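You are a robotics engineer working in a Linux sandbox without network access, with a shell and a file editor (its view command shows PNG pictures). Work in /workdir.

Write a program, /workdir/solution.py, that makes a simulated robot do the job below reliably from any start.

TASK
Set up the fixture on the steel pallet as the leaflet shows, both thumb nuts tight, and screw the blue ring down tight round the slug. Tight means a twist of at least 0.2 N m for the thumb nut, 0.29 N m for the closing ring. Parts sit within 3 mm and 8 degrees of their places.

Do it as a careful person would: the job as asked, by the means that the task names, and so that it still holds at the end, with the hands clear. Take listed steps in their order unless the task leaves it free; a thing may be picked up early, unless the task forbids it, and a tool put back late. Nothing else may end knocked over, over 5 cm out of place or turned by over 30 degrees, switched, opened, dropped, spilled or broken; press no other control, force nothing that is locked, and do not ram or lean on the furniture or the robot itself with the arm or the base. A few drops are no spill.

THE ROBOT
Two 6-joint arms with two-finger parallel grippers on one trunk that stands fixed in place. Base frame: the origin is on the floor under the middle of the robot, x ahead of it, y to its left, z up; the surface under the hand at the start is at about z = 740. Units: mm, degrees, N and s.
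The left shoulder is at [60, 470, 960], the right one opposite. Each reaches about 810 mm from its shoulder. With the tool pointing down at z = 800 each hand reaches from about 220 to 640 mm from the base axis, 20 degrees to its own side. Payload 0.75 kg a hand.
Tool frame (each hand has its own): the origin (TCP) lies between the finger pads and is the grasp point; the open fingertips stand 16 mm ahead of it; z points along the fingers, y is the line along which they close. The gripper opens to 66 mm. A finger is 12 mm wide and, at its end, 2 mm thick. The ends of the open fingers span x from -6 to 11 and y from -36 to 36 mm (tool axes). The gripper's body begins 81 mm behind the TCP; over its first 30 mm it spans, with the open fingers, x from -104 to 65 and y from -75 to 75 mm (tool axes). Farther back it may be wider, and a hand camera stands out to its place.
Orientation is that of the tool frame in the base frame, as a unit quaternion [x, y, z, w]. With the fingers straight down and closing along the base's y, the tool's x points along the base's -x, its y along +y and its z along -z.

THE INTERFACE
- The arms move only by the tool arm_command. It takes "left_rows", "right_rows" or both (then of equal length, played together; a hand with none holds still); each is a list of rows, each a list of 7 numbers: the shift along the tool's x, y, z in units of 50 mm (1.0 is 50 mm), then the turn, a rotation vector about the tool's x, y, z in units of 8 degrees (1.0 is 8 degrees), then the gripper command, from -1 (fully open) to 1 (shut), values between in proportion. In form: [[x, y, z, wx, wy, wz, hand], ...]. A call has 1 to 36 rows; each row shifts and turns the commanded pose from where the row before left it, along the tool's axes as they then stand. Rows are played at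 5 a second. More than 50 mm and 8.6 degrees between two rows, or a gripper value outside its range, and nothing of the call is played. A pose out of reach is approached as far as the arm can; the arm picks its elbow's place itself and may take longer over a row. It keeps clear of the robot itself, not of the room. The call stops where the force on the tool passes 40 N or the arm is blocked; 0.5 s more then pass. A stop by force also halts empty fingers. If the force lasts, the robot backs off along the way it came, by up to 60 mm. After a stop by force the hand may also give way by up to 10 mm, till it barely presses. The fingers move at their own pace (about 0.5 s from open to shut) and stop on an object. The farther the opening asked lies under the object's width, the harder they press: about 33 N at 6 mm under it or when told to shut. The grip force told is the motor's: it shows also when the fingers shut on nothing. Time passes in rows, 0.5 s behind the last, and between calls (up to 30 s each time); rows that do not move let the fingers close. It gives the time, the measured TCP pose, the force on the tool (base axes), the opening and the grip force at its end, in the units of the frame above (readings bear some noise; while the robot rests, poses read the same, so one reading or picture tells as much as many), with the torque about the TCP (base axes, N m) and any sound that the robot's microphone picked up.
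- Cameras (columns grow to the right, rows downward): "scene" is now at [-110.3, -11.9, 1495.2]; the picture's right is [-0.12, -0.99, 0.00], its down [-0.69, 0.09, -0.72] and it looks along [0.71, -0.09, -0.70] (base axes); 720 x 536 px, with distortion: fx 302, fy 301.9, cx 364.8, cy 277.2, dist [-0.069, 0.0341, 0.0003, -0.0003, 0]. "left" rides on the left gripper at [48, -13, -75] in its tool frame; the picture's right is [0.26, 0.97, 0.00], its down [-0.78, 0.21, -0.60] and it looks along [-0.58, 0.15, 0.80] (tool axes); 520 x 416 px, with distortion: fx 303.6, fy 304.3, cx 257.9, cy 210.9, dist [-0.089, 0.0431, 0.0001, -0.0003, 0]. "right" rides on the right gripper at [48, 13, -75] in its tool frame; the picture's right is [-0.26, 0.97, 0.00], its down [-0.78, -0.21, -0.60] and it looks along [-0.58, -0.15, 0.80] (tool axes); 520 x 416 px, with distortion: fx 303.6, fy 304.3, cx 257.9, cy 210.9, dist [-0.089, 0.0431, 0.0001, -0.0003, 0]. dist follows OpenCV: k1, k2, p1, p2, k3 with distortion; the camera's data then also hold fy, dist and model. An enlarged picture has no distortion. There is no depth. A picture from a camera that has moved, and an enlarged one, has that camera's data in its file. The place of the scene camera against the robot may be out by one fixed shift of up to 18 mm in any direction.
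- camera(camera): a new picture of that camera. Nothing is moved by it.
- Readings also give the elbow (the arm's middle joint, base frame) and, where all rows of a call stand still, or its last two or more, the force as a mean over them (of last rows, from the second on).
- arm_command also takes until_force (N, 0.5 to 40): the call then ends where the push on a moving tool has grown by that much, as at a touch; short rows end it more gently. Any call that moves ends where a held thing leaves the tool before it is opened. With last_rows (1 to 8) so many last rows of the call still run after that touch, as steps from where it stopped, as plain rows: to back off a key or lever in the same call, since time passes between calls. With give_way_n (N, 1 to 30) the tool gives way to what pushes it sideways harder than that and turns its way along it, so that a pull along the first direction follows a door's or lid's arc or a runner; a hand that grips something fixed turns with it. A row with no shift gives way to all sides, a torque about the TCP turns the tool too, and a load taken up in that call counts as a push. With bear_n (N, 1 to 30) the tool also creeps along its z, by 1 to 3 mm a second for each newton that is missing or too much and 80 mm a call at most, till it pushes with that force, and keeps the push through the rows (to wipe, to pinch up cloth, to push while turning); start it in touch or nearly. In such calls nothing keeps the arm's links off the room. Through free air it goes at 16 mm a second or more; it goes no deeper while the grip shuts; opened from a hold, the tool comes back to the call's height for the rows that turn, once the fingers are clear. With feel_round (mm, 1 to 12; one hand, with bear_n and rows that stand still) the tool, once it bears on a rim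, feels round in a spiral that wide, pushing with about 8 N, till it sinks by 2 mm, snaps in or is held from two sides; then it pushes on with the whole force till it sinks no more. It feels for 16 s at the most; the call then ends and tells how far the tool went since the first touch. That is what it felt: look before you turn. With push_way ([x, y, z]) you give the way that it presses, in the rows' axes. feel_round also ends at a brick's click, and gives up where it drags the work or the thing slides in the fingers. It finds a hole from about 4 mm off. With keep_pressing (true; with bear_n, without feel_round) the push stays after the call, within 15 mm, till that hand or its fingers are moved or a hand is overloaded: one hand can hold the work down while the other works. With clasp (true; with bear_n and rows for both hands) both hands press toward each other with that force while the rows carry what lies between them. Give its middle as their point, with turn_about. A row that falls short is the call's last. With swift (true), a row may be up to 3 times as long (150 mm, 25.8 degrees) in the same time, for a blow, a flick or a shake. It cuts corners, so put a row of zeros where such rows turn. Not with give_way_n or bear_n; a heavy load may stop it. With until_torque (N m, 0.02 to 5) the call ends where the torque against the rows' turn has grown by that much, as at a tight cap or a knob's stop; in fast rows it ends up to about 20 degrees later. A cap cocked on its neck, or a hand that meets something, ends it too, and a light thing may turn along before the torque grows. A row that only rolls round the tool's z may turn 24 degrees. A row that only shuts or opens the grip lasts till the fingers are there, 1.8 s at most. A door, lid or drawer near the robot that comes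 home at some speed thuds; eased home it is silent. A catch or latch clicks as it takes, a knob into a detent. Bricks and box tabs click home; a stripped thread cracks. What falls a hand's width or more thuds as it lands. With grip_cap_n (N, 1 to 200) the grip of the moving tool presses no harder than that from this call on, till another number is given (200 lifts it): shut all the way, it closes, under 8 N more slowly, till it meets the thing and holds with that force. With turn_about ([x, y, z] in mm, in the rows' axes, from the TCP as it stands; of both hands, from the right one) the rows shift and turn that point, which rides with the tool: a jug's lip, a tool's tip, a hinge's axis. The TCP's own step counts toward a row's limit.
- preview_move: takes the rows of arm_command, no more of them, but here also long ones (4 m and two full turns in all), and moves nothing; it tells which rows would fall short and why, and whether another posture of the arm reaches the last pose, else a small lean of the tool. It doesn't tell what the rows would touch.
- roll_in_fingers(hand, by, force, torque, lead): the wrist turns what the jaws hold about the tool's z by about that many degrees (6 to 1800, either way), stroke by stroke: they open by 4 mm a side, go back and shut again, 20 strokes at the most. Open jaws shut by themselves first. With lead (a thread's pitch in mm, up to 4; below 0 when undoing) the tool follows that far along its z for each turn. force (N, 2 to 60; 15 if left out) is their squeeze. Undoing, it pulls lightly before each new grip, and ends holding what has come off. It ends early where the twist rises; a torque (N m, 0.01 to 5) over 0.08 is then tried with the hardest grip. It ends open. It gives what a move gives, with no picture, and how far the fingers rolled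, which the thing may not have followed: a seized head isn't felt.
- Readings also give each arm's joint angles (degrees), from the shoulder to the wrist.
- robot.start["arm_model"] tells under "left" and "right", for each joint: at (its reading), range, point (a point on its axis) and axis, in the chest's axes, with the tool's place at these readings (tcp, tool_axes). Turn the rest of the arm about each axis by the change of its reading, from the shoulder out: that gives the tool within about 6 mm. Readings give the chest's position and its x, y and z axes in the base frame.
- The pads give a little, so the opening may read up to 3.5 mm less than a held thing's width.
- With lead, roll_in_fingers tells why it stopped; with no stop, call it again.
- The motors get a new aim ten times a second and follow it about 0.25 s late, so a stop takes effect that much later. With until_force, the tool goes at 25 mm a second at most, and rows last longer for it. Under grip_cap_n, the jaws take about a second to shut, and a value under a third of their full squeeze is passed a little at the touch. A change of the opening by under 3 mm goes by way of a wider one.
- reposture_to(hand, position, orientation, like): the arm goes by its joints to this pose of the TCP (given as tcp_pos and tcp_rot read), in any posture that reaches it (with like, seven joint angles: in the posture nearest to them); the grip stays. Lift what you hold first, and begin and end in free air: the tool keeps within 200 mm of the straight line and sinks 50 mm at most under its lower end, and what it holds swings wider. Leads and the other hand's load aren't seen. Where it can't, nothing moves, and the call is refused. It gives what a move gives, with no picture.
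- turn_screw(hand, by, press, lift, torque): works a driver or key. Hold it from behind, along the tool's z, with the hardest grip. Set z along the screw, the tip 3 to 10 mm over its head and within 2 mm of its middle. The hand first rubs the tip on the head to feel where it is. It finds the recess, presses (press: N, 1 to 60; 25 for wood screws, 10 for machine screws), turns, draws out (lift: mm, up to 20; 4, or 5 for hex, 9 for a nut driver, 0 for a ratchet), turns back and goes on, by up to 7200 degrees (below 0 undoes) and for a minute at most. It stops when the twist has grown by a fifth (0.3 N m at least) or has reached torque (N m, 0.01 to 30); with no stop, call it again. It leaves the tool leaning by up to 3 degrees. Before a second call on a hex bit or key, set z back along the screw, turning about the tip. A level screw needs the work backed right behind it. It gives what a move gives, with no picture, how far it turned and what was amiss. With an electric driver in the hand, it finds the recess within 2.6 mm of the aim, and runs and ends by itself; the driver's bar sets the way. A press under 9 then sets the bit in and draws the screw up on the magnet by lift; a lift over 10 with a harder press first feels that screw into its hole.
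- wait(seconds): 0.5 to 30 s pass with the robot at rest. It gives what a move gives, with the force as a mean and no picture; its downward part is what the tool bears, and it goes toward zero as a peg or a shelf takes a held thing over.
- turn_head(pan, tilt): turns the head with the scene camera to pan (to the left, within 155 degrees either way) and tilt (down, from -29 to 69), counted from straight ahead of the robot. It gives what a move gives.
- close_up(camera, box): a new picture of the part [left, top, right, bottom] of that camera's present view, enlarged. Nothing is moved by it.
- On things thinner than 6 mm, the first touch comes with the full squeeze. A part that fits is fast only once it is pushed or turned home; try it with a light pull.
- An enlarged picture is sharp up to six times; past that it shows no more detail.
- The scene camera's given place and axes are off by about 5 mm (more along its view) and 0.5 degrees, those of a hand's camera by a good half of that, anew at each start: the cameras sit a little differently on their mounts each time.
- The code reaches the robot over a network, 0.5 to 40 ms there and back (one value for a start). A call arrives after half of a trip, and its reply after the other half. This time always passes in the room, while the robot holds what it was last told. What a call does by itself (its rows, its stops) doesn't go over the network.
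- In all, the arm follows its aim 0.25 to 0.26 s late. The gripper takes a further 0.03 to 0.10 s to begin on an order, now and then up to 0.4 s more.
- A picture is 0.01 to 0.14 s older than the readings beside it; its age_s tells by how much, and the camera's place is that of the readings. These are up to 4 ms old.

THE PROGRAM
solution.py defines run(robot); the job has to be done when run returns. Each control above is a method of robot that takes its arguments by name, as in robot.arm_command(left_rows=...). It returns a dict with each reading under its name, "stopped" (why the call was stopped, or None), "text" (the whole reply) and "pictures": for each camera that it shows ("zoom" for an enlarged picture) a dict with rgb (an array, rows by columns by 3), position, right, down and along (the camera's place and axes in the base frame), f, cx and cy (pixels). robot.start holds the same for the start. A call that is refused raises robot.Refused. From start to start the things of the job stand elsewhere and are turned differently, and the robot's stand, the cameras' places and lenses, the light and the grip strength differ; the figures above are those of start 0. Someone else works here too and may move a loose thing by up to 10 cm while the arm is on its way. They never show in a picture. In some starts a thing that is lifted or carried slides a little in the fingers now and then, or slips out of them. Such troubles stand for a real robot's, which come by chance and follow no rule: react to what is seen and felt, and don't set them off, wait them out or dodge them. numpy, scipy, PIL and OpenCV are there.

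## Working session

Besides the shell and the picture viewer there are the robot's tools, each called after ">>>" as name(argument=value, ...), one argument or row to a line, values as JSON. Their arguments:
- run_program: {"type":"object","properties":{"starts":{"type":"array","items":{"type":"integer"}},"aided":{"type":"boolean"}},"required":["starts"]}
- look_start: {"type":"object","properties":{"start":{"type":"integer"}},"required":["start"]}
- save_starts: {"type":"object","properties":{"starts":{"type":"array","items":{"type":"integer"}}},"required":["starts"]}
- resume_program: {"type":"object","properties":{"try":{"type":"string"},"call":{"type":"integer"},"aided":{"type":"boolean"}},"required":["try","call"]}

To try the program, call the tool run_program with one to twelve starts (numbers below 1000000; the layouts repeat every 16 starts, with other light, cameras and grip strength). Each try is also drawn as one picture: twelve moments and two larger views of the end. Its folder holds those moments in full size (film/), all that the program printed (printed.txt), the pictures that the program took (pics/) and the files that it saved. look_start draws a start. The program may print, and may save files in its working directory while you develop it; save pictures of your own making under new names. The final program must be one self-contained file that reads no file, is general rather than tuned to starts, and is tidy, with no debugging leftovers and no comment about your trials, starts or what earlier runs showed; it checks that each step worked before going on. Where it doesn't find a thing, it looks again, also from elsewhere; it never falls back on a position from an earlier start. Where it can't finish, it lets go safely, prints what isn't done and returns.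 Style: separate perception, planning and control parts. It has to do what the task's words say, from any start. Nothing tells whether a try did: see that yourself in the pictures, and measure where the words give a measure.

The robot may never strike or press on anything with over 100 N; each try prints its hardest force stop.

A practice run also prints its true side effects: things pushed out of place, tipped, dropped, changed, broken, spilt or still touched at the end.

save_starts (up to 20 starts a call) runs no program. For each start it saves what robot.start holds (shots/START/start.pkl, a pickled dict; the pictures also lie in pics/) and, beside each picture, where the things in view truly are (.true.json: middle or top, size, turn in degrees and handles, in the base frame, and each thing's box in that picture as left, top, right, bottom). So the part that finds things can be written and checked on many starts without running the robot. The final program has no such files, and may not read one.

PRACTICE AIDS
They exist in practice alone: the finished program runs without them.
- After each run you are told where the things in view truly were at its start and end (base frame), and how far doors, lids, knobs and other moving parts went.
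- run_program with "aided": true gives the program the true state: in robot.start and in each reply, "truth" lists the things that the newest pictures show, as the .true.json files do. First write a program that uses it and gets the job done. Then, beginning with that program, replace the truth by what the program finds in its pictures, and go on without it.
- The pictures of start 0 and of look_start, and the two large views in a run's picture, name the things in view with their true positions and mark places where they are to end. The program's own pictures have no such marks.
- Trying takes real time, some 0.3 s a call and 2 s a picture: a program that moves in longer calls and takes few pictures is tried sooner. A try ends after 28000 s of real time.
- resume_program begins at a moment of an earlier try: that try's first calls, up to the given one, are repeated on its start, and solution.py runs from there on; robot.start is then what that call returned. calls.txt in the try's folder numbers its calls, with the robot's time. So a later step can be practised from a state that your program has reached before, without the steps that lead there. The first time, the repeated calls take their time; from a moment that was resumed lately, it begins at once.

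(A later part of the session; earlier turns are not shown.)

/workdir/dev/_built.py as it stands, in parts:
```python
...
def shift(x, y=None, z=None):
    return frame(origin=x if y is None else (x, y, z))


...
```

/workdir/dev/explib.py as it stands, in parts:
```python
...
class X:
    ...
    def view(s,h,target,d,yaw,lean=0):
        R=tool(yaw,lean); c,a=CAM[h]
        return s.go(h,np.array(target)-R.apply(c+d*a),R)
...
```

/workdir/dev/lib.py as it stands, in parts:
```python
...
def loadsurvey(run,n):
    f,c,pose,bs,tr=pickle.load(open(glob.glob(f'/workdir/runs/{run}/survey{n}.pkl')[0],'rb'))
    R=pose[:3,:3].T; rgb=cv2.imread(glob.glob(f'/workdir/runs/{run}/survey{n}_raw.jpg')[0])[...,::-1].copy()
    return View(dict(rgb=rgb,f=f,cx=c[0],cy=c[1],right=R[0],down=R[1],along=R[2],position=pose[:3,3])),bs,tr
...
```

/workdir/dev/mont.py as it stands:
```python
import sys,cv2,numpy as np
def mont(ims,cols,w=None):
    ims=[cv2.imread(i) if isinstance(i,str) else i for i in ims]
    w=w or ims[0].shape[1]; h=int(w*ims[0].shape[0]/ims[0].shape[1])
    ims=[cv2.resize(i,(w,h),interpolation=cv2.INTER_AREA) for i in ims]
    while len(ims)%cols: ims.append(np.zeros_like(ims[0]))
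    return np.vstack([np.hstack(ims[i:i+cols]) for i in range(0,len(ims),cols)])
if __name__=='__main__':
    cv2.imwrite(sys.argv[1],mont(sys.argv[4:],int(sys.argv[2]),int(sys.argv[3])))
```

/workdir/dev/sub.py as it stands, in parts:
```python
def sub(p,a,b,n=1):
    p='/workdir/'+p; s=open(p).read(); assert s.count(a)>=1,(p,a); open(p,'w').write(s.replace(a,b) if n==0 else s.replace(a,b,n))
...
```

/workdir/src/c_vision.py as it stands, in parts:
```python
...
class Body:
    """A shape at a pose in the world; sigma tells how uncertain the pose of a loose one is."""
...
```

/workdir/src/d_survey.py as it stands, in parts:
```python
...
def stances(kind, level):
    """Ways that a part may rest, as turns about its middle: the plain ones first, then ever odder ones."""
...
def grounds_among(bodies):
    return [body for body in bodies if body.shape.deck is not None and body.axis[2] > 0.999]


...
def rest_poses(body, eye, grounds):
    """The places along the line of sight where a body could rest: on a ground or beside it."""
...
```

```bash
cd /workdir; ls; ls runs | tail -20; wc -l src/*
```

```text
dev
pics
runs
shots
solution.py
src
start0
tab.py
v
027_start61
027_start62
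027_start63
028_start52
029_start64
029_start66
029_start67
029_start68
029_start69
029_start70
029_start72
029_start77
030_start65
030_start71
030_start73
030_start74
030_start75
030_start76
030_start78
030_start79
   266 src/a_geometry.py
   159 src/b_models.py
   309 src/c_vision.py
   380 src/d_survey.py
   327 src/e_world.py
    73 src/f_kinematics.py
   284 src/g_arm.py
   426 src/h_plan.py
   520 src/i_job.py
  2744 total
## Turner class (screwing) rewritten 15:10. hooks.py limits STEPS_PER_GROUP to 10 in dev builds.
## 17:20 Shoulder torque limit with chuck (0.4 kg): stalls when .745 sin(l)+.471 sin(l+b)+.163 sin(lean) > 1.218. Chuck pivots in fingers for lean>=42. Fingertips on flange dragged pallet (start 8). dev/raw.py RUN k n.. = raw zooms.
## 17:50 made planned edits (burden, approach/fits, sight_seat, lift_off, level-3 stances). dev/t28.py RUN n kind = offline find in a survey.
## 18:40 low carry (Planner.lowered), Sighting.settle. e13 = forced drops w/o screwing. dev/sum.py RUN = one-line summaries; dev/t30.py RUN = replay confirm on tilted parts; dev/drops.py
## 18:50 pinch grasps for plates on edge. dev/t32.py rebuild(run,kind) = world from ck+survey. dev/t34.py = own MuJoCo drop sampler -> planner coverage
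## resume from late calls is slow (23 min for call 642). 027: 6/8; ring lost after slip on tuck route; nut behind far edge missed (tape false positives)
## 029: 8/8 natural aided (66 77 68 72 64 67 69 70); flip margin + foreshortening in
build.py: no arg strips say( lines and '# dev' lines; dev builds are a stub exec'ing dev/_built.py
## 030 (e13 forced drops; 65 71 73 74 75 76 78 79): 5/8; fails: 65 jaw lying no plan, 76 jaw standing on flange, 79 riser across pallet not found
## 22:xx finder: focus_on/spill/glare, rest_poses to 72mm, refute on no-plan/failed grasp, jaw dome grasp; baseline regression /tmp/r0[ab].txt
```

```bash
cd /workdir; cat src/d_survey.py
```

```text
def stitch(views, f):
    """One picture from several that were taken from the same place."""
    corners = np.vstack([(np.array([(4, 4), view.size - 5]) - view.centre) / view.f * f for view in views])
    low, high = corners.min(0), corners.max(0)
    grid = np.stack(np.meshgrid(*(np.arange(a, b) for a, b in zip(low, high))), -1)
    total, weights = np.zeros(grid.shape[:2] + (3,), np.float32), np.zeros(grid.shape[:2], np.float32)
    for view in views:
        pixels = grid / f * view.f + view.centre
        weight = np.minimum(pixels, view.size - 1 - pixels).min(-1).clip(0, 12).astype(np.float32)
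        colours = view.sample(cv2.GaussianBlur(view.rgb, (0, 0), 0.4 * view.f / f), pixels).astype(np.float32)
        shared = (weight > 0) & (weights > 0)
        if shared.any():
            colours *= np.median((total[shared] / weights[shared, None] + 1) / (colours[shared] + 1))
        total += colours * weight[..., None]
        weights += weight
    right, down, along = views[0].pose[:3, :3].T
    return View(dict(rgb=(total / weights.clip(1e-3)[..., None]).clip(0, 255).astype(np.uint8), f=f,
                     cx=-low[0], cy=-low[1], right=right, down=down, along=along, position=views[0].eye))


def blur(image, size):
    """A wide Gaussian blur, worked out on a smaller copy."""
    step = max(1.0, size / 3)
    small = cv2.resize(image, None, fx=1 / step, fy=1 / step, interpolation=cv2.INTER_AREA)
    return cv2.resize(cv2.GaussianBlur(small, (0, 0), size / step), image.shape[::-1], interpolation=cv2.INTER_CUBIC)


def colour_maps(view, wood):
    """How well each pixel has each colour of the kit, given the colour of the wood in that light."""
    smooth = cv2.GaussianBlur(view.rgb, (0, 0), 0.8).astype(np.float32)
    rgb = np.log((smooth + 4) / (wood + 4).astype(np.float32))
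    light, cool, red = rgb.mean(2), rgb[..., 2] - rgb[..., 0], rgb[..., 0] - rgb[..., 1]

    def ramp(values, zero, one):
        return ((values - zero) / (one - zero)).clip(0, 1)

    return dict(blue=ramp(cool, 0.75, 1.1) * ramp(light, -2.4, -1.9),
                gold=ramp(cool, -0.3, -0.55) * ramp(light, -2.2, -1.7),
                glare=ramp(smooth[..., 1], 236, 248) * ramp(light, 0.02, 0.08),
                black=ramp(light - 0.35 * ramp(cool, 0.1, 0.3), -0.95, -1.25) * ramp(cool, 1.1, 0.8) * ramp(cool, -0.8, -0.5),
                steel=ramp(cool, 0.08, 0.2) * ramp(cool, 0.95, 0.7) * ramp(light, -1.3, -0.9) * ramp(red, 0.1, 0.04),
                paper=ramp(cool, 0.12, 0.25) * ramp(cool, 0.95, 0.7) * ramp(light, -0.05, 0.1),
                wood=ramp(np.abs(cool + 0.03), 0.3, 0.18) * ramp(light, -1.1, -0.8))


COLOUR = dict(board='wood', pallet='steel', holder='blue', riser='gold', chuck='steel', ring='blue', slug='steel',
              jaw='black', nut='gold', pin='steel', finger='black', palm='black')
CLEAR_SCORE = dict(pallet=0.45, holder=0.7, riser=0.75, chuck=0.7, ring=0.66, slug=0.6, jaw=0.65, nut=0.7, pin=0.6)


def face_points(view, body, others):
    """Pixels of the body's skin that should show its own colour; bare metal shows it facing up."""
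    skin = body.skin
    if COLOUR[body.kind] == 'steel':
        skin = skin[body.distance(skin + 2.5 * Z) > 2.2]
    skin = skin[::max(1, len(skin) // 120)]
    if len(skin) and body.kind not in ('jaw', 'ring'):
        skin = skin + 0.12 * (skin.mean(0) - skin)
    for other in others:
        if other is not body and len(skin):
            skin = skin[~hidden(skin, view.eye, other)]
    return view.project(skin)[0]


def stances(kind, level):
    """Ways that a part may rest, as turns about its middle: the plain ones first, then ever odder ones."""
    if kind in ROUND_KINDS:
        rod = kind in ('pin', 'slug')
        tilts = ((0,), (90,), (70,), (25, 48)) if rod else ((0,), (18, 34, 48, 180), (65, 90, 115, 135, 155), ())
        steps = {0: 1, 180: 1, 90: 18 if rod else 24}
        yaws = lambda tilt: np.linspace(0, 180 if rod and tilt == 90 else 360, steps.get(tilt, 16), endpoint=False)
        return [turn(Z, yaw) @ turn(Y, tilt) for tilt in tilts[level] for yaw in yaws(tilt)]
    if kind == 'jaw':
        tilts = ([turn(X, 0)], [turn(X, 90)] + [turn(X, -90) @ turn(Z, roll) for roll in (0, -15, 15)],
                 [turn(X, 180)] + [turn(X, -90) @ turn(Z, roll) for roll in (-35, 35)],
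                 [turn(heading(way), tilt) for tilt in (30, 62, 118, 150) for way in range(0, 360, 45)])[level]
        return [turn(Z, yaw) @ tilt for tilt in tilts for yaw in range(0, 360, 15 if level < 3 else 24)]
    tilts = ([turn(X, 0)], [turn(axis, sign * angle) for axis, angle in ((Y, 12), (X, 22)) for sign in (-1, 1)],
             [turn(X, 90), turn(X, -90), turn(X, 38), turn(X, -38), turn(X, 160), turn(X, -160)],
             [turn(Y, pitch) @ turn(X, roll) for pitch in (-28, -14, 14, 28) for roll in (-50, -25, 0, 25, 50)])[level]
    return [turn(Z, yaw) @ tilt for tilt in tilts for yaw in range(0, 180, 5 if level < 3 else 8)]


def grounds_among(bodies):
    return [body for body in bodies if body.shape.deck is not None and body.axis[2] > 0.999]


def ground_levels(points, grounds):
    """The height of the bench or of the highest of the grounds under each point."""
    floor = np.full(len(points), BENCH_Z)
    for ground in grounds:
        local = carry(inverse(ground.pose), points)
        local[:, 2] = ground.shape.deck - 4
        inside = ground.shape.solids[0].distance(local) < -0.8
        floor = np.where(inside, np.maximum(floor, ground.pose[2, 3] + ground.shape.deck), floor)
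    return floor


def rest_height(body, grounds):
    """How far a body is above where it would first touch the ground."""
    skin = body.skin
    return float((skin[:, 2] - ground_levels(skin, grounds)).min())


def rest_poses(body, eye, grounds):
    """The places along the line of sight where a body could rest: on a ground or beside it."""
    way = unit(body.middle - eye)
    way = way / -way[2]
    start = shift(way * (body.skin[:, 2].min() - BENCH_Z)) @ body.pose
    lifts = np.arange(0.0, 72.0, 2.0)
    heights = np.array([rest_height(body.at(shift(-way * lift) @ start), grounds) for lift in lifts])
    free = heights > -1.5
    firsts = np.flatnonzero(free & ~np.r_[False, free[:-1]])
    poses = [shift(-way * (lifts[i] - heights[i] * (heights[i] < 2.5))) @ start for i in firsts]
    return poses or [body.pose]


def overlap(body, others):
    """How deep a body lies in any of the others."""
    skin = body.skin
    near = [other for other in others if other is not body
            and norm(other.middle - body.middle) < other.shape.radius + body.shape.radius]
    return max([0.0] + [-min(other.distance(skin).min(), body.distance(other.skin).min()) for other in near])


def cover(view, bodies):
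    """A mask of the pixels that the bodies take up."""
    mask = np.zeros(view.rgb.shape[:2], np.uint8)
    for body in bodies:
        for solid in body.shape.solids:
            skin = body.shape.skin[solid.distance(body.shape.skin) < 0.5]
            pixels = view.project(carry(body.pose, skin))[0].clip(-5000, 5000)
            cv2.fillConvexPoly(mask, cv2.convexHull(pixels.round().astype(np.int32)), 1)
    return mask


class Finder:
    """Looks for parts in one view of the bench."""

    def __init__(self, view, board=None, refuted=()):
        self.view, self.board, self.refuted = view, board, refuted
        self.scale = view.f / norm(view.on_level(view.size / 2, BOARD_Z) - view.eye)
        self.colours = colour_maps(view, self.wood_colour())
        self.paper = self.printed_sheets()
        self.bench = self.bench_top()
        self.colour = self.taken = self.claimed = None

    def wood_colour(self):
        grid = np.stack(np.meshgrid(np.linspace(-1, 1, 40), np.linspace(-1, 1, 24)), -1).reshape(-1, 2)
        if self.board:
            pixels = self.view.project(carry(self.board.pose, np.c_[grid * (BOARD_SIZE / 2 - 15), 0 * grid[:, 0]]))[0]
        else:
            pixels = self.view.size / 2 * (1 + 0.6 * grid)
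        return np.median(self.view.sample(self.view.rgb, pixels[None])[0], axis=0)

    def tape(self):
        """A mask of the yellow strips that are too long and too narrow for a nut."""
        gold = (self.colours['gold'] > 0.3).astype(np.uint8)
        wide = cv2.morphologyEx(gold, cv2.MORPH_OPEN, np.ones((round(17 * self.scale),) * 2))
        contours = cv2.findContours(gold & ~wide, cv2.RETR_EXTERNAL, cv2.CHAIN_APPROX_SIMPLE)[0]
        strips = [contour for contour in contours if max(cv2.minAreaRect(contour)[1]) > 50 * self.scale]
        return cv2.drawContours(np.zeros_like(gold), strips, -1, 1, cv2.FILLED) & ~wide

    def printed_sheets(self):
        """A mask of the leaflets, whose pictures look like parts."""
        sheets = np.zeros(self.view.rgb.shape[:2], np.uint8)
        white = cv2.morphologyEx((self.colours['paper'] > 0.5).astype(np.uint8), cv2.MORPH_CLOSE, np.ones((5, 5)))
        for contour in cv2.findContours(white, cv2.RETR_EXTERNAL, cv2.CHAIN_APPROX_SIMPLE)[0]:
            if cv2.contourArea(contour) > (50 * self.scale) ** 2 and contour[:, 0, 1].min() < 0.06 * self.view.size[1]:
                cv2.fillConvexPoly(sheets, cv2.convexHull(contour), 1)
        return sheets

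    def bench_top(self):
        """A mask of the bench, with all that stands on it."""
        wood = (np.maximum(self.colours['wood'], self.colours['gold']) > 0.5).astype(np.uint8)
        wood = cv2.morphologyEx(cv2.morphologyEx(wood, cv2.MORPH_OPEN, np.ones((3, 3))), cv2.MORPH_CLOSE, np.ones((7, 7)))
        contour = max(cv2.findContours(wood, cv2.RETR_EXTERNAL, cv2.CHAIN_APPROX_SIMPLE)[0], key=cv2.contourArea)
        return cv2.fillConvexPoly(np.zeros_like(wood), cv2.convexHull(contour), 1)

    def off_board(self, points):
        if not self.board:
            return np.zeros(len(points))
        return (np.abs(carry(inverse(self.board.pose), points)[:, :2]) - BOARD_SIZE / 2).max(1).clip(0)

    def focus_on(self, kind, known):
        """Notes where a part's colour shows, and which areas and edges the known things account for."""
        self.colour = self.colours[COLOUR[kind]]
        if COLOUR[kind] == 'gold':
            self.colour = np.maximum(self.colour, self.colours['glare']) * (1 - self.tape() * (kind == 'nut'))
        self.taken = cover(self.view, [body for body in known if COLOUR[body.kind] == COLOUR[kind]]) | self.paper
        self.claimed = np.zeros_like(self.colour)
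        for body in known:
            for pixel in Trace(self.view, body, known).pixels:
                cv2.circle(self.claimed, tuple(pixel.round().astype(int)), round(1.5 * self.scale), 1.0, -1)

    def colour_share(self, body, known):
        pixels = face_points(self.view, body, known)
        pixels = pixels[self.view.contains(pixels)]
        return float(self.view.sample(self.colour, pixels[None]).mean()) if len(pixels) > 2 else 0.0

    def spots(self, kind, count=5):
        """Points round which the part's colour gathers, unless a known thing or a stripe accounts for it."""
        colour = self.colour * cv2.erode(self.bench & ~self.taken, np.ones((5, 5)))
        size = dict(nut=7, jaw=11, ring=16, holder=16).get(kind, 24) * self.scale
        near = blur(colour, size)
        mass = near - 0.8 * blur(colour, 2.5 * size)
        pixels = np.argwhere((mass >= cv2.dilate(mass, np.ones((int(2 * size) + 1,) * 2))) & (mass > 0.04))[:, ::-1]
        ring = 1.5 * SHAPES[kind].radius * self.scale * np.array([heading(angle)[:2] for angle in range(0, 360, 10)])
        spots = []
        for pixel, point in zip(pixels, self.view.on_level(pixels, BOARD_Z + 10)):
            flanks = self.view.sample(near, [pixel + ring]).reshape(2, -1).min(0).max()
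            merit = min(mass[pixel[1], pixel[0]], near[pixel[1], pixel[0]] - 1.2 * flanks)
            if merit > 0.02:
                spots.append((merit / (1 + (self.off_board(point[None])[0] / 70) ** 2), point))
        return [point for _, point in sorted(spots, key=lambda spot: -spot[0])[:count]]

    def grid(self, step):
        """Points all over the bench near the board. Polished rods mirror the wood and make no spots."""
        half = BOARD_SIZE / 2 + 110
        xy = np.stack(np.meshgrid(*(np.arange(-h, h + step / 2, step) for h in half)), -1).reshape(-1, 2)
        points = carry(self.board.pose, np.c_[xy, np.full(len(xy), 10.0)])
        return points[self.view.contains(self.view.project(points)[0], 10)]

    def credit(self, body, known):
        """How believable a pose is by its colour and its place, from 0 to 1."""
        foot = self.view.project(body.middle * (1, 1, 0) + Z * body.skin[:, 2].min())[0][None, None]
        if self.view.sample(self.paper, foot).any() or overlap(body, known) > 12:
            return 0.0
        colour = self.colour_share(body, known)
        if body.kind == 'chuck' and abs(body.axis[2]) < 0.95:  # tilted steel mirrors the wood
            colour = max(colour, 0.45)
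        far = np.clip((self.off_board(body.middle[None])[0] - 45) / 40, 0, 1)
        pixels = Trace(self.view, body).pixels
        borrowed = self.view.sample(self.claimed, pixels[None]).mean() if len(pixels) else 0.0
        doubts = sum(body.resembles(other) for other in self.refuted)
        doubts += body.skin[:, 2].min() > BOARD_Z + 10
        return min(1.0, 0.45 + 0.8 * colour) * (1 - 0.25 * far) * min(1.0, 1.15 - 0.7 * borrowed) * 0.8 ** doubts

    def spill(self, body):
        """How much of a part's colour lies just outside its outline, with nothing known to account for it."""
        if COLOUR[body.kind] == 'steel':
            return 0.0
        hull = cv2.convexHull(self.view.project(body.skin)[0].astype(np.float32))[:, 0]
        hull = np.vstack([hull, hull[:1]])
        along = np.cumsum(np.r_[0, np.linalg.norm(np.diff(hull, axis=0), axis=1)])
        rim = np.stack([np.interp(np.linspace(0, along[-1], 48, endpoint=False), along, axis) for axis in hull.T], 1)
        rim += 3 * self.scale * unit(np.roll(rim, -1, 0) - np.roll(rim, 1, 0))[:, ::-1] * (1, -1)
        return float((self.view.sample(self.colour, [rim]) * (1 - self.view.sample(self.taken, [rim]))).mean())

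    def guesses(self, kind, level, known):
        """Rough poses of a part, the likeliest first."""
        view, shape, rod = self.view, SHAPES[kind], kind in ('pin', 'slug')
        points, reach = (self.grid(90), 52) if rod else (self.spots(kind), 8 + 0.4 * shape.radius)
        if kind in PLATES:
            points += [body.middle for body in known if body.kind == 'pallet']
        floors = [rest_poses(Body('nut', shift(point)), view.eye, grounds_among(known))[-1][2, 3] for point in points]
        result = []
        for (point, floor), stance in itertools.product(zip(points, floors), stances(kind, level)):
            body, way = Body(kind, shift(point) @ stance @ shift(-shape.middle)), unit(point - view.eye)
            body.pose = shift(way / way[2] * (max(floor, BOARD_Z) - 10 * (level > 0) - body.skin[:, 2].min())) @ body.pose
            cell = 0.9 + shape.radius / 70
            for score, move in best_shifts(view, [body], [], reach, 5 if rod and not level else 2, cell):
                result.append((score, body.at(shift(levelled(move, way)) @ body.pose)))
        result = sorted(result, key=lambda entry: -entry[0])[:120]
        result = sorted([(score * self.credit(body, known), body) for score, body in result], key=lambda entry: -entry[0])
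        chosen = []
        for score, body in result:
            if score and sum(norm(body.middle - other.middle) < 15 for other in chosen) < (6 if level else 2):
                chosen.append(body)
        return chosen[:12]

    def refine(self, rough, level, known):
        """Fits a rough pose, keeping the part on its ground; gives the best score and body."""
        view, best = self.view, (0.0, rough)
        grounds = grounds_among(known)
        tilt = 0.05 if level == 0 else 10
        for pose in rest_poses(rough, view.eye, grounds):
            body = rough.at(pose)
            for rounds in (WIDE[:3], FINE):
                fit([view], [body], [Freedom([body], body.middle, spread((6, 6, 0.1), (tilt, tilt, 8)))], known, rounds)
                body.pose = min(rest_poses(body, view.eye, grounds), key=lambda p: gap(p, body.pose)[0])
            share, visible = agreement([view], body, known)
            score = share * visible / (0.75 + 0.25 * visible) * self.credit(body, known) * (overlap(body, known) < 3.5)
            best = max(best, (score * min(1.0, 1.05 - self.spill(body)) - 0.03 * level, body), key=lambda entry: entry[0])
        return best

    def polish(self, best, level, known):
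        """Tries the fit again from poses round the best one."""
        for axis, angle in itertools.product((X, Y, Z), (-1, 1)):
            body = best[1]
            rough = body.at(turn(body.pose[:3, :3] @ axis, angle * 250 / body.shape.radius, body.middle) @ body.pose)
            best = max(best, self.refine(rough, level, known), key=lambda entry: entry[0])
        return best

    def find_in(self, seat, known):
        """The likeliest pose of a part in the guide of a seat, with its score."""
        view, best = self.view, (0.0, None)
        self.focus_on(seat.kind, known)
        for height in np.arange(0, seat.entry + 3, 4.0):
            body = Body(seat.kind, shift(height * Z) @ seat.pose)
            fit([view], [body], [Freedom([body], body.middle, spread((0.4, 0.4, 2.5), 1.0))], known)
            colour = self.colour_share(body, known)
            best = max(best, (agreement([view], body, known)[0] * min(1.0, 0.3 + colour), body), key=lambda entry: entry[0])
        return best

    def find(self, kind, known):
        """The likeliest pose of a part of this kind that is not among the known things, with its score."""
        best, sure = (0.0, None), CLEAR_SCORE[kind]
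        self.focus_on(kind, known)
        for level in range(4):
            found = (0.0, None)
            for rough in self.guesses(kind, level, known):
                found = max(found, self.refine(rough, level, known), key=lambda entry: entry[0])
                if found[0] > sure + 0.06:
                    break
            if level and found[0] > max(0.3, best[0] - 0.15):
                found = self.polish(found, level, known)
            best = max(best, found, key=lambda entry: entry[0])
            if best[0] > sure - 0.15 * (level == 2):
                break
        return best


def locate_kit(view):
    """Finds the pallet and the board, and corrects the view's pose by their known sizes."""
    finder, start, best = Finder(view), view.pose, (0.0,)
    finder.focus_on('pallet', [])
    for rough in finder.guesses('pallet', 0, [])[:4]:
        for climb in (0, 14, -14):
            view.pose = shift(Z * climb) @ start
            pixel = finder.view.project(shift(Z * climb)[:3, 3] + rough.middle)[0]
            middle = view.on_level(pixel, BOARD_Z + rough.shape.middle[2])
            pallet = rough.at(shift(middle - rough.middle) @ rough.pose)
            fit([view], [pallet], [Freedom([pallet], middle, spread((6, 6, 0.01), (0.01, 0.01, 5)))])
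            board = Body('board', pallet.pose)
            move = best_shifts(view, [board], [pallet], 45, cell_mm=2.0)[0][1]
            board.pose = shift(view.on_level(view.project(board.pose[:3, 3] + move)[0], BOARD_Z) * (1, 1, 0)
                               - board.pose[:3, 3] * (1, 1, 0)) @ board.pose
            freedoms = [Freedom([body], body.middle, spread((15, 15, 0.01), (0.01, 0.01, 2))) for body in (pallet, board)]
            freedoms.append(Freedom([view], view.eye, spread((0.01, 0.01, 12), (0.4, 0.4, 0.01))))
            fit([view], [pallet, board], freedoms, [pallet], ((4, 4),) + WIDE)
            score = min(agreement([view], body, [pallet])[0] for body in (pallet, board))
            best = max(best, (score, view.pose, pallet, board), key=lambda entry: entry[0])
        if best[0] > 0.65:
            break
    view.pose = best[1] if best[0] else start
    return best[2:] if best[0] > 0.45 else None


class Terrain:
    """How high unknown things beside the board may stand, judged by their outlines in one view."""

    CELL = 5.0

    def __init__(self, finder, known):
        view, colours = finder.view, finder.colours
        strange = (np.maximum(colours['wood'], colours['gold']) < 0.4) & (cv2.erode(finder.bench, np.ones((15, 15))) > 0)
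        strange = (strange | (finder.paper > 0)) & (cv2.dilate(cover(view, known), np.ones((9, 9))) == 0)
        strange = cv2.morphologyEx(strange.astype(np.uint8), cv2.MORPH_OPEN, np.ones((3, 3)))
        gap_px = int(14 * finder.scale)
        strange = cv2.morphologyEx(strange, cv2.MORPH_CLOSE, np.ones((gap_px, 3)))
        self.corner = finder.board.middle[:2] - 480
        xy = self.corner + self.CELL * np.stack(np.meshgrid(np.arange(192), np.arange(192), indexing='ij'), -1)
        feet = view.project(np.dstack([xy, np.full(xy.shape[:2], BENCH_Z)]))[0]
        rising = view.contains(feet)
        self.heights = np.zeros(xy.shape[:2], np.float32)
        for height in range(0, 280, 6):
            pixels = view.project(np.dstack([xy, np.full(xy.shape[:2], BENCH_Z + height)]))[0]
            rising &= view.sample(strange, pixels) > 0
            self.heights[rising] = height + 6
        tall = cv2.dilate(self.heights * (self.heights > 14), np.ones((3, 3)))
        inward = cv2.distanceTransform((tall > 0).astype(np.uint8), cv2.DIST_L2, 3) * self.CELL
        self.heights = BENCH_Z + np.minimum(tall, 10 + 3.5 * inward)

    def clearance(self, points):
        cells = ((points[:, :2] - self.corner) / self.CELL).round().astype(int).clip(0, 191)
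        heights = self.heights[cells[:, 0], cells[:, 1]]
        return (points[:, 2] - heights) * np.where(heights > BENCH_Z, 0.6, 1.0)
```

```bash
cd /workdir; cat dev/t35.py; cat dev/t36.py; cat dev/t32.py
```

```text
from lib import *
run,n,kind=sys.argv[1],int(sys.argv[2]),sys.argv[3]; at=np.array(eval(sys.argv[4]),float)
v,bs,tr=loadsurvey(run,n); known=[Body(k,p) for k,p,l in bs if not (k==kind and l and (abs(p[2,2])<.999 or norm(p[:2,3]-at[:2])<40))]
F=Finder(v,known[1]); F.focus_on(kind,known); print(np.round(F.spots(kind)))
for level in range(4):
    G=F.guesses(kind,level,known)
    for g in G:
        sc,b=F.refine(g,level,known)
        print(level,g.middle.round(),g.axis,'->',f'{sc:.2f}',b.middle.round(),b.axis,np.round(agreement([v],b,known),2),f'{F.credit(b,known):.2f} spill {F.spill(b):.2f}') if norm(g.middle-at)<50 or sc>0.4 else 0
g=np.dstack([F.colour*255]*3).astype(np.uint8); im=v.rgb[...,::-1].copy()
for p in F.spots(kind): cv2.circle(im,tuple(v.project(p)[0].astype(int)),25,(0,0,255),2)
cv2.imwrite('/workdir/v/a.png',cv2.resize(np.vstack([im,g]),None,fx=.6,fy=.6,interpolation=cv2.INTER_AREA))
import os; os.environ['OPENBLAS_NUM_THREADS']='1'
from lib import *
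TN = {'steel pallet':'pallet','dowel pin':'pin','riser plate':'riser','chuck body':'chuck','soft jaw':'jaw','slim aluminium slug':'slug','thumb nut':'nut','closing ring':'ring'}
# regression of the survey on saved surveys: t36.py part nparts pattern..
files=sorted(sum((glob.glob(f'/workdir/runs/{a}*/survey*_raw.jpg') for a in sys.argv[3:]),[]),key=lambda f:(f.split('/')[-2],int(f.split('survey')[-1].split('_')[0])))
todo=[];last=None
for f in files:
    run=f.split('/')[-2]; n=int(f.split('survey')[-1].split('_')[0])
    tr=pickle.load(open(f.replace('_raw.jpg','.pkl'),'rb'))[4]
    key=(run,sorted({(t['name'],tuple(round(x/6) for x in t['centre'])) for t in tr}))
    if key!=last and tr: todo.append((run,n))
    last=key
for run,n in todo[int(sys.argv[1])::int(sys.argv[2])]:
    v,bs,tr=loadsurvey(run,n); w=World(None); w.bodies=[Body(k,p) for k,p,l in bs if not l and k!='holder']; w.pallet,w.board=w.bodies[:2]
    t0=time.time(); w.survey(v); T=list({(t['name'],tuple(round(x/6) for x in t['centre'])):t for t in tr}.values())
    ps=[t for t in T if t['name']=='steel pallet']
    if not ps: continue
    off=np.array(ps[-1]['centre'])-w.pallet.middle; out=[]
    for b in w.bodies:
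        if b.loose:
            ts=[t for t in T if TN[t['name']]==b.kind]
            if not ts: out.append(f'{b.kind}?{b.seen:.2f}'); continue
            t=min(ts,key=lambda t:norm(t['centre']-b.middle-off)); e=b.middle+off-t['centre']; a=angle_between(b.axis,Z); da=min(abs(a-t['tilt']),abs(180-a-t['tilt']))
            if norm(e)>7 or da>12: out.append(f"{b.kind}{b.seen:.2f}{e.round()}t{a:.0f}/{t['tilt']}@{t['centre']}")
    print(run,n,f'{time.time()-t0:.0f}s',*out,*(['missing',w.missing()] if w.missing() else []),flush=True)
from lib import *
def rebuild(run,kind,n=None):
    job=loadck(f'{run}/ck_{kind}_*.pkl'); w=job.world
    n=n or len(glob.glob(f'/workdir/runs/{run}/survey*_raw.jpg'))
    view,bs,tr=loadsurvey(run,n)
    w.pallet.pose=bs[0][1]; w.bodies=w.bodies[:2]
    for k,p,l in bs[2:]:
        b=Body(k,p); w.bodies.append(b)
        if l: w.put(b,1.5)
    w.terrain=Terrain(Finder(view,w.board),w.bodies)
    return job,[g for g in job.groups if g[0].kind==kind][0]
if __name__=='__main__':
  for s,kind in ((38,'chuck'),(40,'riser'),(42,'riser')):
    job,seats=rebuild(f'026_start{s}',kind); P=job.handler.planner; part=job.loose(kind)[0]
    rows=[]
    for arm in job.link.arms:
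        for g in GRASPS[kind]+SLIDING_GRASPS[kind]:
            for sp in SYMMETRIES[kind]:
                t=part.pose@sp@g.pose
                lean=angle_between(t[:3,2],-Z)
                if lean<55:
                    rows.append((float(P.strain(arm,t,18,kind)),float(P.strain(arm,t,18)),P.room(t,g.opening,part),arm.side,g.lean,g.depth,lean,float(arm.chain.slack(arm.calibration.bare(t))),float(arm.chain.burden(arm.chain.solve(t))),arm.chain.solve(t).round()))
    print(s,len(rows))
    for r in sorted(rows,key=lambda r:(not np.isfinite(r[1]),-r[2]))[:8]: print('  ',*[f'{x:.2f}' if isinstance(x,float) else x for x in r])
    t0=time.time(); print(desc(P.transfer(part,seats)),time.time()-t0)
```

```bash
cd /workdir/dev; grep -n "025_start32" /tmp/r0.txt /tmp/r1.txt; python3 - <<'E'
from lib import *
for n in (5,6):
    v,bs,tr=loadsurvey('025_start32',n)
    print([(t['name'],t['centre'],t['tilt']) for t in tr if 'jaw' in t['name']])
    print([(k,p[:3,3].round(),l) for k,p,l in bs])
E
```

```text
/tmp/r0.txt:8:025_start32 1 15s
/tmp/r0.txt:9:025_start32 2 15s
/tmp/r0.txt:10:025_start32 3 14s
/tmp/r0.txt:11:025_start32 4 18s
/tmp/r0.txt:12:025_start32 5 12s
/tmp/r0.txt:13:025_start32 6 12s
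/tmp/r1.txt:8:025_start32 1 15s
/tmp/r1.txt:9:025_start32 2 17s
/tmp/r1.txt:10:025_start32 3 14s
/tmp/r1.txt:11:025_start32 4 18s
/tmp/r1.txt:12:025_start32 5 14s missing ['jaw']
/tmp/r1.txt:13:025_start32 6 15s missing ['jaw']
[('soft jaw', [400.0, -185.0, 777.0], 0), ('soft jaw', [400.0, -260.0, 777.0], 0), ('soft jaw', [400.0, -185.0, 777.0], 0), ('soft jaw', [400.0, -261.0, 777.0], 0), ('soft jaw', [400.0, -185.0, 777.0], 0), ('soft jaw', [408.0, -145.0, 778.0], 41), ('soft jaw', [400.0, -185.0, 777.0], 0), ('soft jaw', [408.0, -145.0, 778.0], 41), ('soft jaw', [400.0, -185.0, 777.0], 0), ('soft jaw', [408.0, -145.0, 778.0], 41), ('soft jaw', [400.0, -185.0, 777.0], 0), ('soft jaw', [408.0, -145.0, 778.0], 41), ('soft jaw', [400.0, -185.0, 777.0], 0), ('soft jaw', [408.0, -145.0, 778.0], 41), ('soft jaw', [400.0, -185.0, 777.0], 0), ('soft jaw', [408.0, -145.0, 778.0], 41), ('soft jaw', [400.0, -185.0, 777.0], 0), ('soft jaw', [408.0, -145.0, 778.0], 41), ('soft jaw', [400.0, -185.0, 777.0], 0), ('soft jaw', [408.0, -145.0, 778.0], 41), ('soft jaw', [400.0, -185.0, 777.0], 0), ('soft jaw', [408.0, -145.0, 778.0], 41), ('soft jaw', [400.0, -185.0, 777.0], 0), ('soft jaw', [408.0, -145.0, 778.0], 41), ('soft jaw', [400.0, -185.0, 777.0], 0), ('soft jaw', [408.0, -145.0, 778.0], 41)]
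[('pallet', array([391., -56., 758.]), False), ('board', array([400., -56., 758.]), False), ('holder', array([301., 144., 758.]), False), ('nut', array([390.,   6., 815.]), False), ('nut', array([ 390., -118.,  814.]), False), ('pin', array([391., -18., 765.]), False), ('pin', array([391., -94., 764.]), False), ('riser', array([391., -56., 780.]), False), ('ring', array([ 436., -339.,  751.]), True), ('slug', array([525., -83., 758.]), True), ('chuck', array([391., -56., 794.]), False), ('jaw', array([ 380., -191.,  758.]), True), ('jaw', array([ 392., -153.,  787.]), True)]
[('soft jaw', [410.0, -49.0, 825.0], 0), ('soft jaw', [408.0, -145.0, 778.0], 41), ('soft jaw', [410.0, -49.0, 825.0], 0), ('soft jaw', [408.0, -145.0, 778.0], 41), ('soft jaw', [410.0, -49.0, 825.0], 0), ('soft jaw', [408.0, -145.0, 778.0], 41), ('soft jaw', [410.0, -49.0, 825.0], 0), ('soft jaw', [408.0, -145.0, 778.0], 41), ('soft jaw', [410.0, -49.0, 825.0], 0), ('soft jaw', [408.0, -145.0, 778.0], 41), ('soft jaw', [410.0, -49.0, 825.0], 0), ('soft jaw', [408.0, -145.0, 778.0], 41), ('soft jaw', [410.0, -49.0, 825.0], 0), ('soft jaw', [408.0, -145.0, 778.0], 41), ('soft jaw', [410.0, -49.0, 825.0], 0), ('soft jaw', [408.0, -145.0, 778.0], 41), ('soft jaw', [410.0, -49.0, 825.0], 0), ('soft jaw', [408.0, -145.0, 778.0], 41), ('soft jaw', [410.0, -49.0, 825.0], 0), ('soft jaw', [408.0, -145.0, 778.0], 41), ('soft jaw', [410.0, -49.0, 825.0], 0), ('soft jaw', [408.0, -145.0, 778.0], 41), ('soft jaw', [410.0, -49.0, 825.0], 0), ('soft jaw', [408.0, -145.0, 778.0], 41), ('soft jaw', [410.0, -49.0, 825.0], 0), ('soft jaw', [408.0, -145.0, 778.0], 41)]
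[('pallet', array([391., -55., 758.]), False), ('board', array([400., -56., 758.]), False), ('holder', array([301., 144., 758.]), False), ('nut', array([390.,   6., 815.]), False), ('nut', array([ 390., -118.,  814.]), False), ('pin', array([391., -18., 765.]), False), ('pin', array([391., -94., 764.]), False), ('riser', array([391., -56., 780.]), False), ('chuck', array([391., -56., 794.]), False), ('jaw', array([391., -55., 805.]), False), ('ring', array([ 435., -339.,  752.]), True), ('slug', array([525., -83., 758.]), True), ('jaw', array([ 391., -155.,  785.]), True)]
```

```bash
cd /workdir/dev; python3 t35.py 025_start32 6 jaw 398,-152,778; grep -n "def survey" -A48 ../src/e_world.py
```

```text
[[ 392. -149.  768.]
 [ 366.  -12.  768.]
 [ 398. -345.  768.]
 [ 285.  121.  768.]
 [ 285.  161.  768.]]
0 [ 372. -145.  820.] [0. 0. 1.] -> 0.21 [ 369. -145.  825.] [0. 0. 1.] [0.43 1.  ] 0.57 spill 0.19
3 [ 371. -140.  813.] [-0.47  0.18  0.87] -> 0.19 [ 381. -142.  800.] [-0.5   0.1   0.86] [0.57 0.98] 0.66 spill 0.29
3 [ 371. -140.  813.] [ 0.45 -0.23 -0.87] -> 0.26 [ 395. -148.  780.] [ 0.45 -0.27 -0.85] [0.53 1.  ] 0.87 spill 0.30
3 [ 373. -135.  816.] [-0.5   0.    0.87] -> 0.18 [ 384. -140.  802.] [-0.42  0.1   0.9 ] [0.47 0.98] 0.70 spill 0.23
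3 [ 365. -146.  811.] [-0.48  0.15  0.87] -> 0.18 [ 373. -147.  799.] [-0.4   0.13  0.91] [0.47 0.98] 0.69 spill 0.22
57:    def survey(self, view, seats=()):
58-        """Brings the world up to date with a picture of the whole bench; parts may be in these seats."""
59-        finder = Finder(view, self.board, self.refuted)
60-        self.find_pallet(finder)
61-        for body in [body for body in self.bodies if body.loose or body.kind == 'holder']:
62-            if agreement([view], body, self.bodies)[0] < 0.8 * body.seen:
63-                self.bodies.remove(body)
64-        if not any(body.kind == 'holder' for body in self.bodies):
65-            self.admit(view, *finder.find('holder', self.bodies), 0.5)
66-        for seat in seats:
67-            if seat.kind in self.missing() and not any(seat.guides(body) for body in self.bodies):
68-                self.admit(view, *finder.find_in(seat, self.bodies), 0.5)
69-        for kind in self.missing():
70-            self.admit(view, *finder.find(kind, self.bodies), 0.36)
71-        self.terrain = Terrain(finder, self.bodies)
72-
73-    def find_pallet(self, finder):
74-        """Finds the pallet anew, should it have been moved."""
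75-        pallet = self.pallet
76-        if agreement([finder.view], pallet, self.bodies)[0] < 0.6 * pallet.seen:
77-            score, found = finder.find('pallet', [self.board])
78-            if score > CLEAR_SCORE['pallet'] and found.axis[2] > 0.999:
79-                yaw = wrapped(bearing(found.pose[:3, 0]) - bearing(pallet.pose[:3, 0]), 180)
80-                self.pallet_freedom(3).move(np.r_[(found.middle - pallet.middle)[:2], 0, 0, 0, np.radians(yaw)])
81-        fit([finder.view], self.fixture, [self.pallet_freedom(3)], self.bodies)
82-
83-    def pallet_freedom(self, sigma):
84-        return Freedom(self.fixture, self.pallet.middle, spread((sigma, sigma, 0.001), (0.001, 0.001, 0.6 * sigma)))
85-
86-    def follow_pallet(self, view, others):
87-        """Follows a slight push of the pallet in a picture of the scene camera."""
88-        fixture, freedom = self.fixture, self.pallet_freedom(3)
89-        before, home = support([view], fixture, others), freedom.state()
90-        for _, move in best_shifts(view, fixture, others, 15):
91-            freedom.move(np.r_[levelled(move, self.pallet.middle - view.eye), 0, 0, 0])
92-            fit([view], fixture, [self.pallet_freedom(3)], others)
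93-            if support([view], fixture, others) < 1.15 * before + 10:
94-                freedom.restore(home)
95-
96-    def admit(self, view, score, body, least):
97-        """Notes a thing that was found, if its score is high enough."""
98-        if score > least:
99-            body.seen = agreement([view], body, self.bodies)[0]
100-            self.bodies.append(body)
101-            if body.kind in self.KIT:
102-                self.put(body, 1.5)
103-
104-    def refute(self, body):
105-        """Forgets a part, and makes the next survey doubt its pose."""
```

View /workdir/v/a.png

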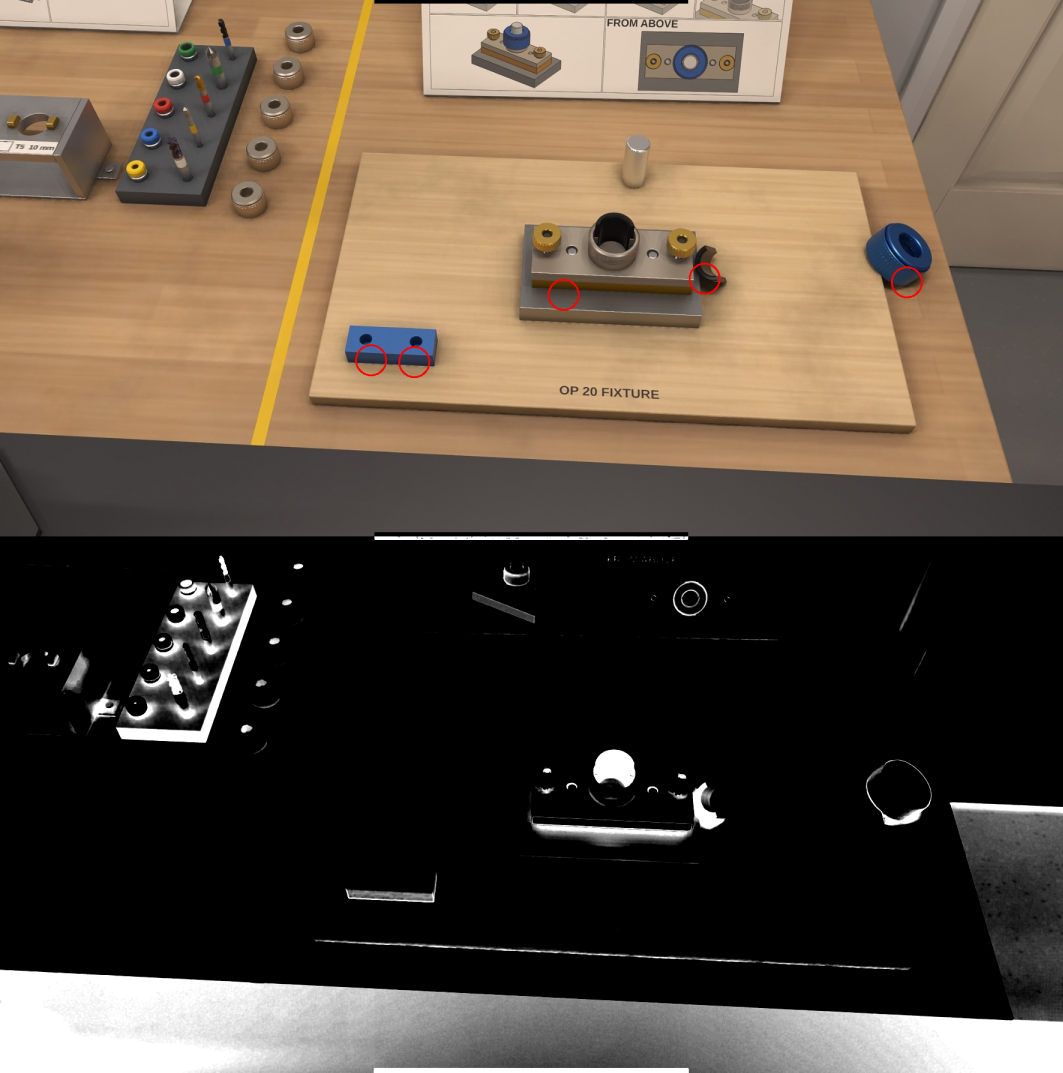

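```bash
cd /workdir/dev; python3 - <<'E'
from sub import *
sub('../src/d_survey.py',"""        floors = [rest_poses(Body('nut', shift(point)), view.eye, grounds_among(known))[-1][2, 3] for point in points]
        result = []
        for (point, floor), stance in itertools.product(zip(points, floors), stances(kind, level)):""","""        places = [(point, pose[2, 3]) for point in points
                  for pose in rest_poses(Body('nut', shift(point)), view.eye, grounds_among(known))]
        result = []
        for (point, floor), stance in itertools.product(places, stances(kind, level)):""")
E
python3 t35.py 025_start32 6 jaw 398,-152,778
```

```text
[[ 392. -149.  768.]
 [ 366.  -12.  768.]
 [ 398. -345.  768.]
 [ 285.  121.  768.]
 [ 285.  161.  768.]]
0 [ 372. -145.  820.] [0. 0. 1.] -> 0.21 [ 369. -145.  825.] [0. 0. 1.] [0.43 1.  ] 0.57 spill 0.19
3 [ 371. -140.  813.] [-0.47  0.18  0.87] -> 0.19 [ 381. -142.  800.] [-0.5   0.1   0.86] [0.57 0.98] 0.66 spill 0.29
3 [ 371. -140.  813.] [ 0.45 -0.23 -0.87] -> 0.26 [ 395. -148.  780.] [ 0.45 -0.27 -0.85] [0.53 1.  ] 0.87 spill 0.30
3 [ 373. -135.  816.] [-0.5   0.    0.87] -> 0.18 [ 384. -140.  802.] [-0.42  0.1   0.9 ] [0.47 0.98] 0.70 spill 0.23
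3 [ 365. -146.  811.] [-0.48  0.15  0.87] -> 0.18 [ 373. -147.  799.] [-0.4   0.13  0.91] [0.47 0.98] 0.69 spill 0.22Traceback (most recent call last):
  File "<stdin>", line 2, in <module>
  File "/workdir/dev/sub.py", line 2, in sub
    p='/workdir/'+p; s=open(p).read(); assert s.count(a)>=1,(p,a); open(p,'w').write(s.replace(a,b) if n==0 else s.replace(a,b,n))
                       ~~~~^^^
FileNotFoundError: [Errno 2] No such file or directory: '/workdir/../src/d_survey.py'
```

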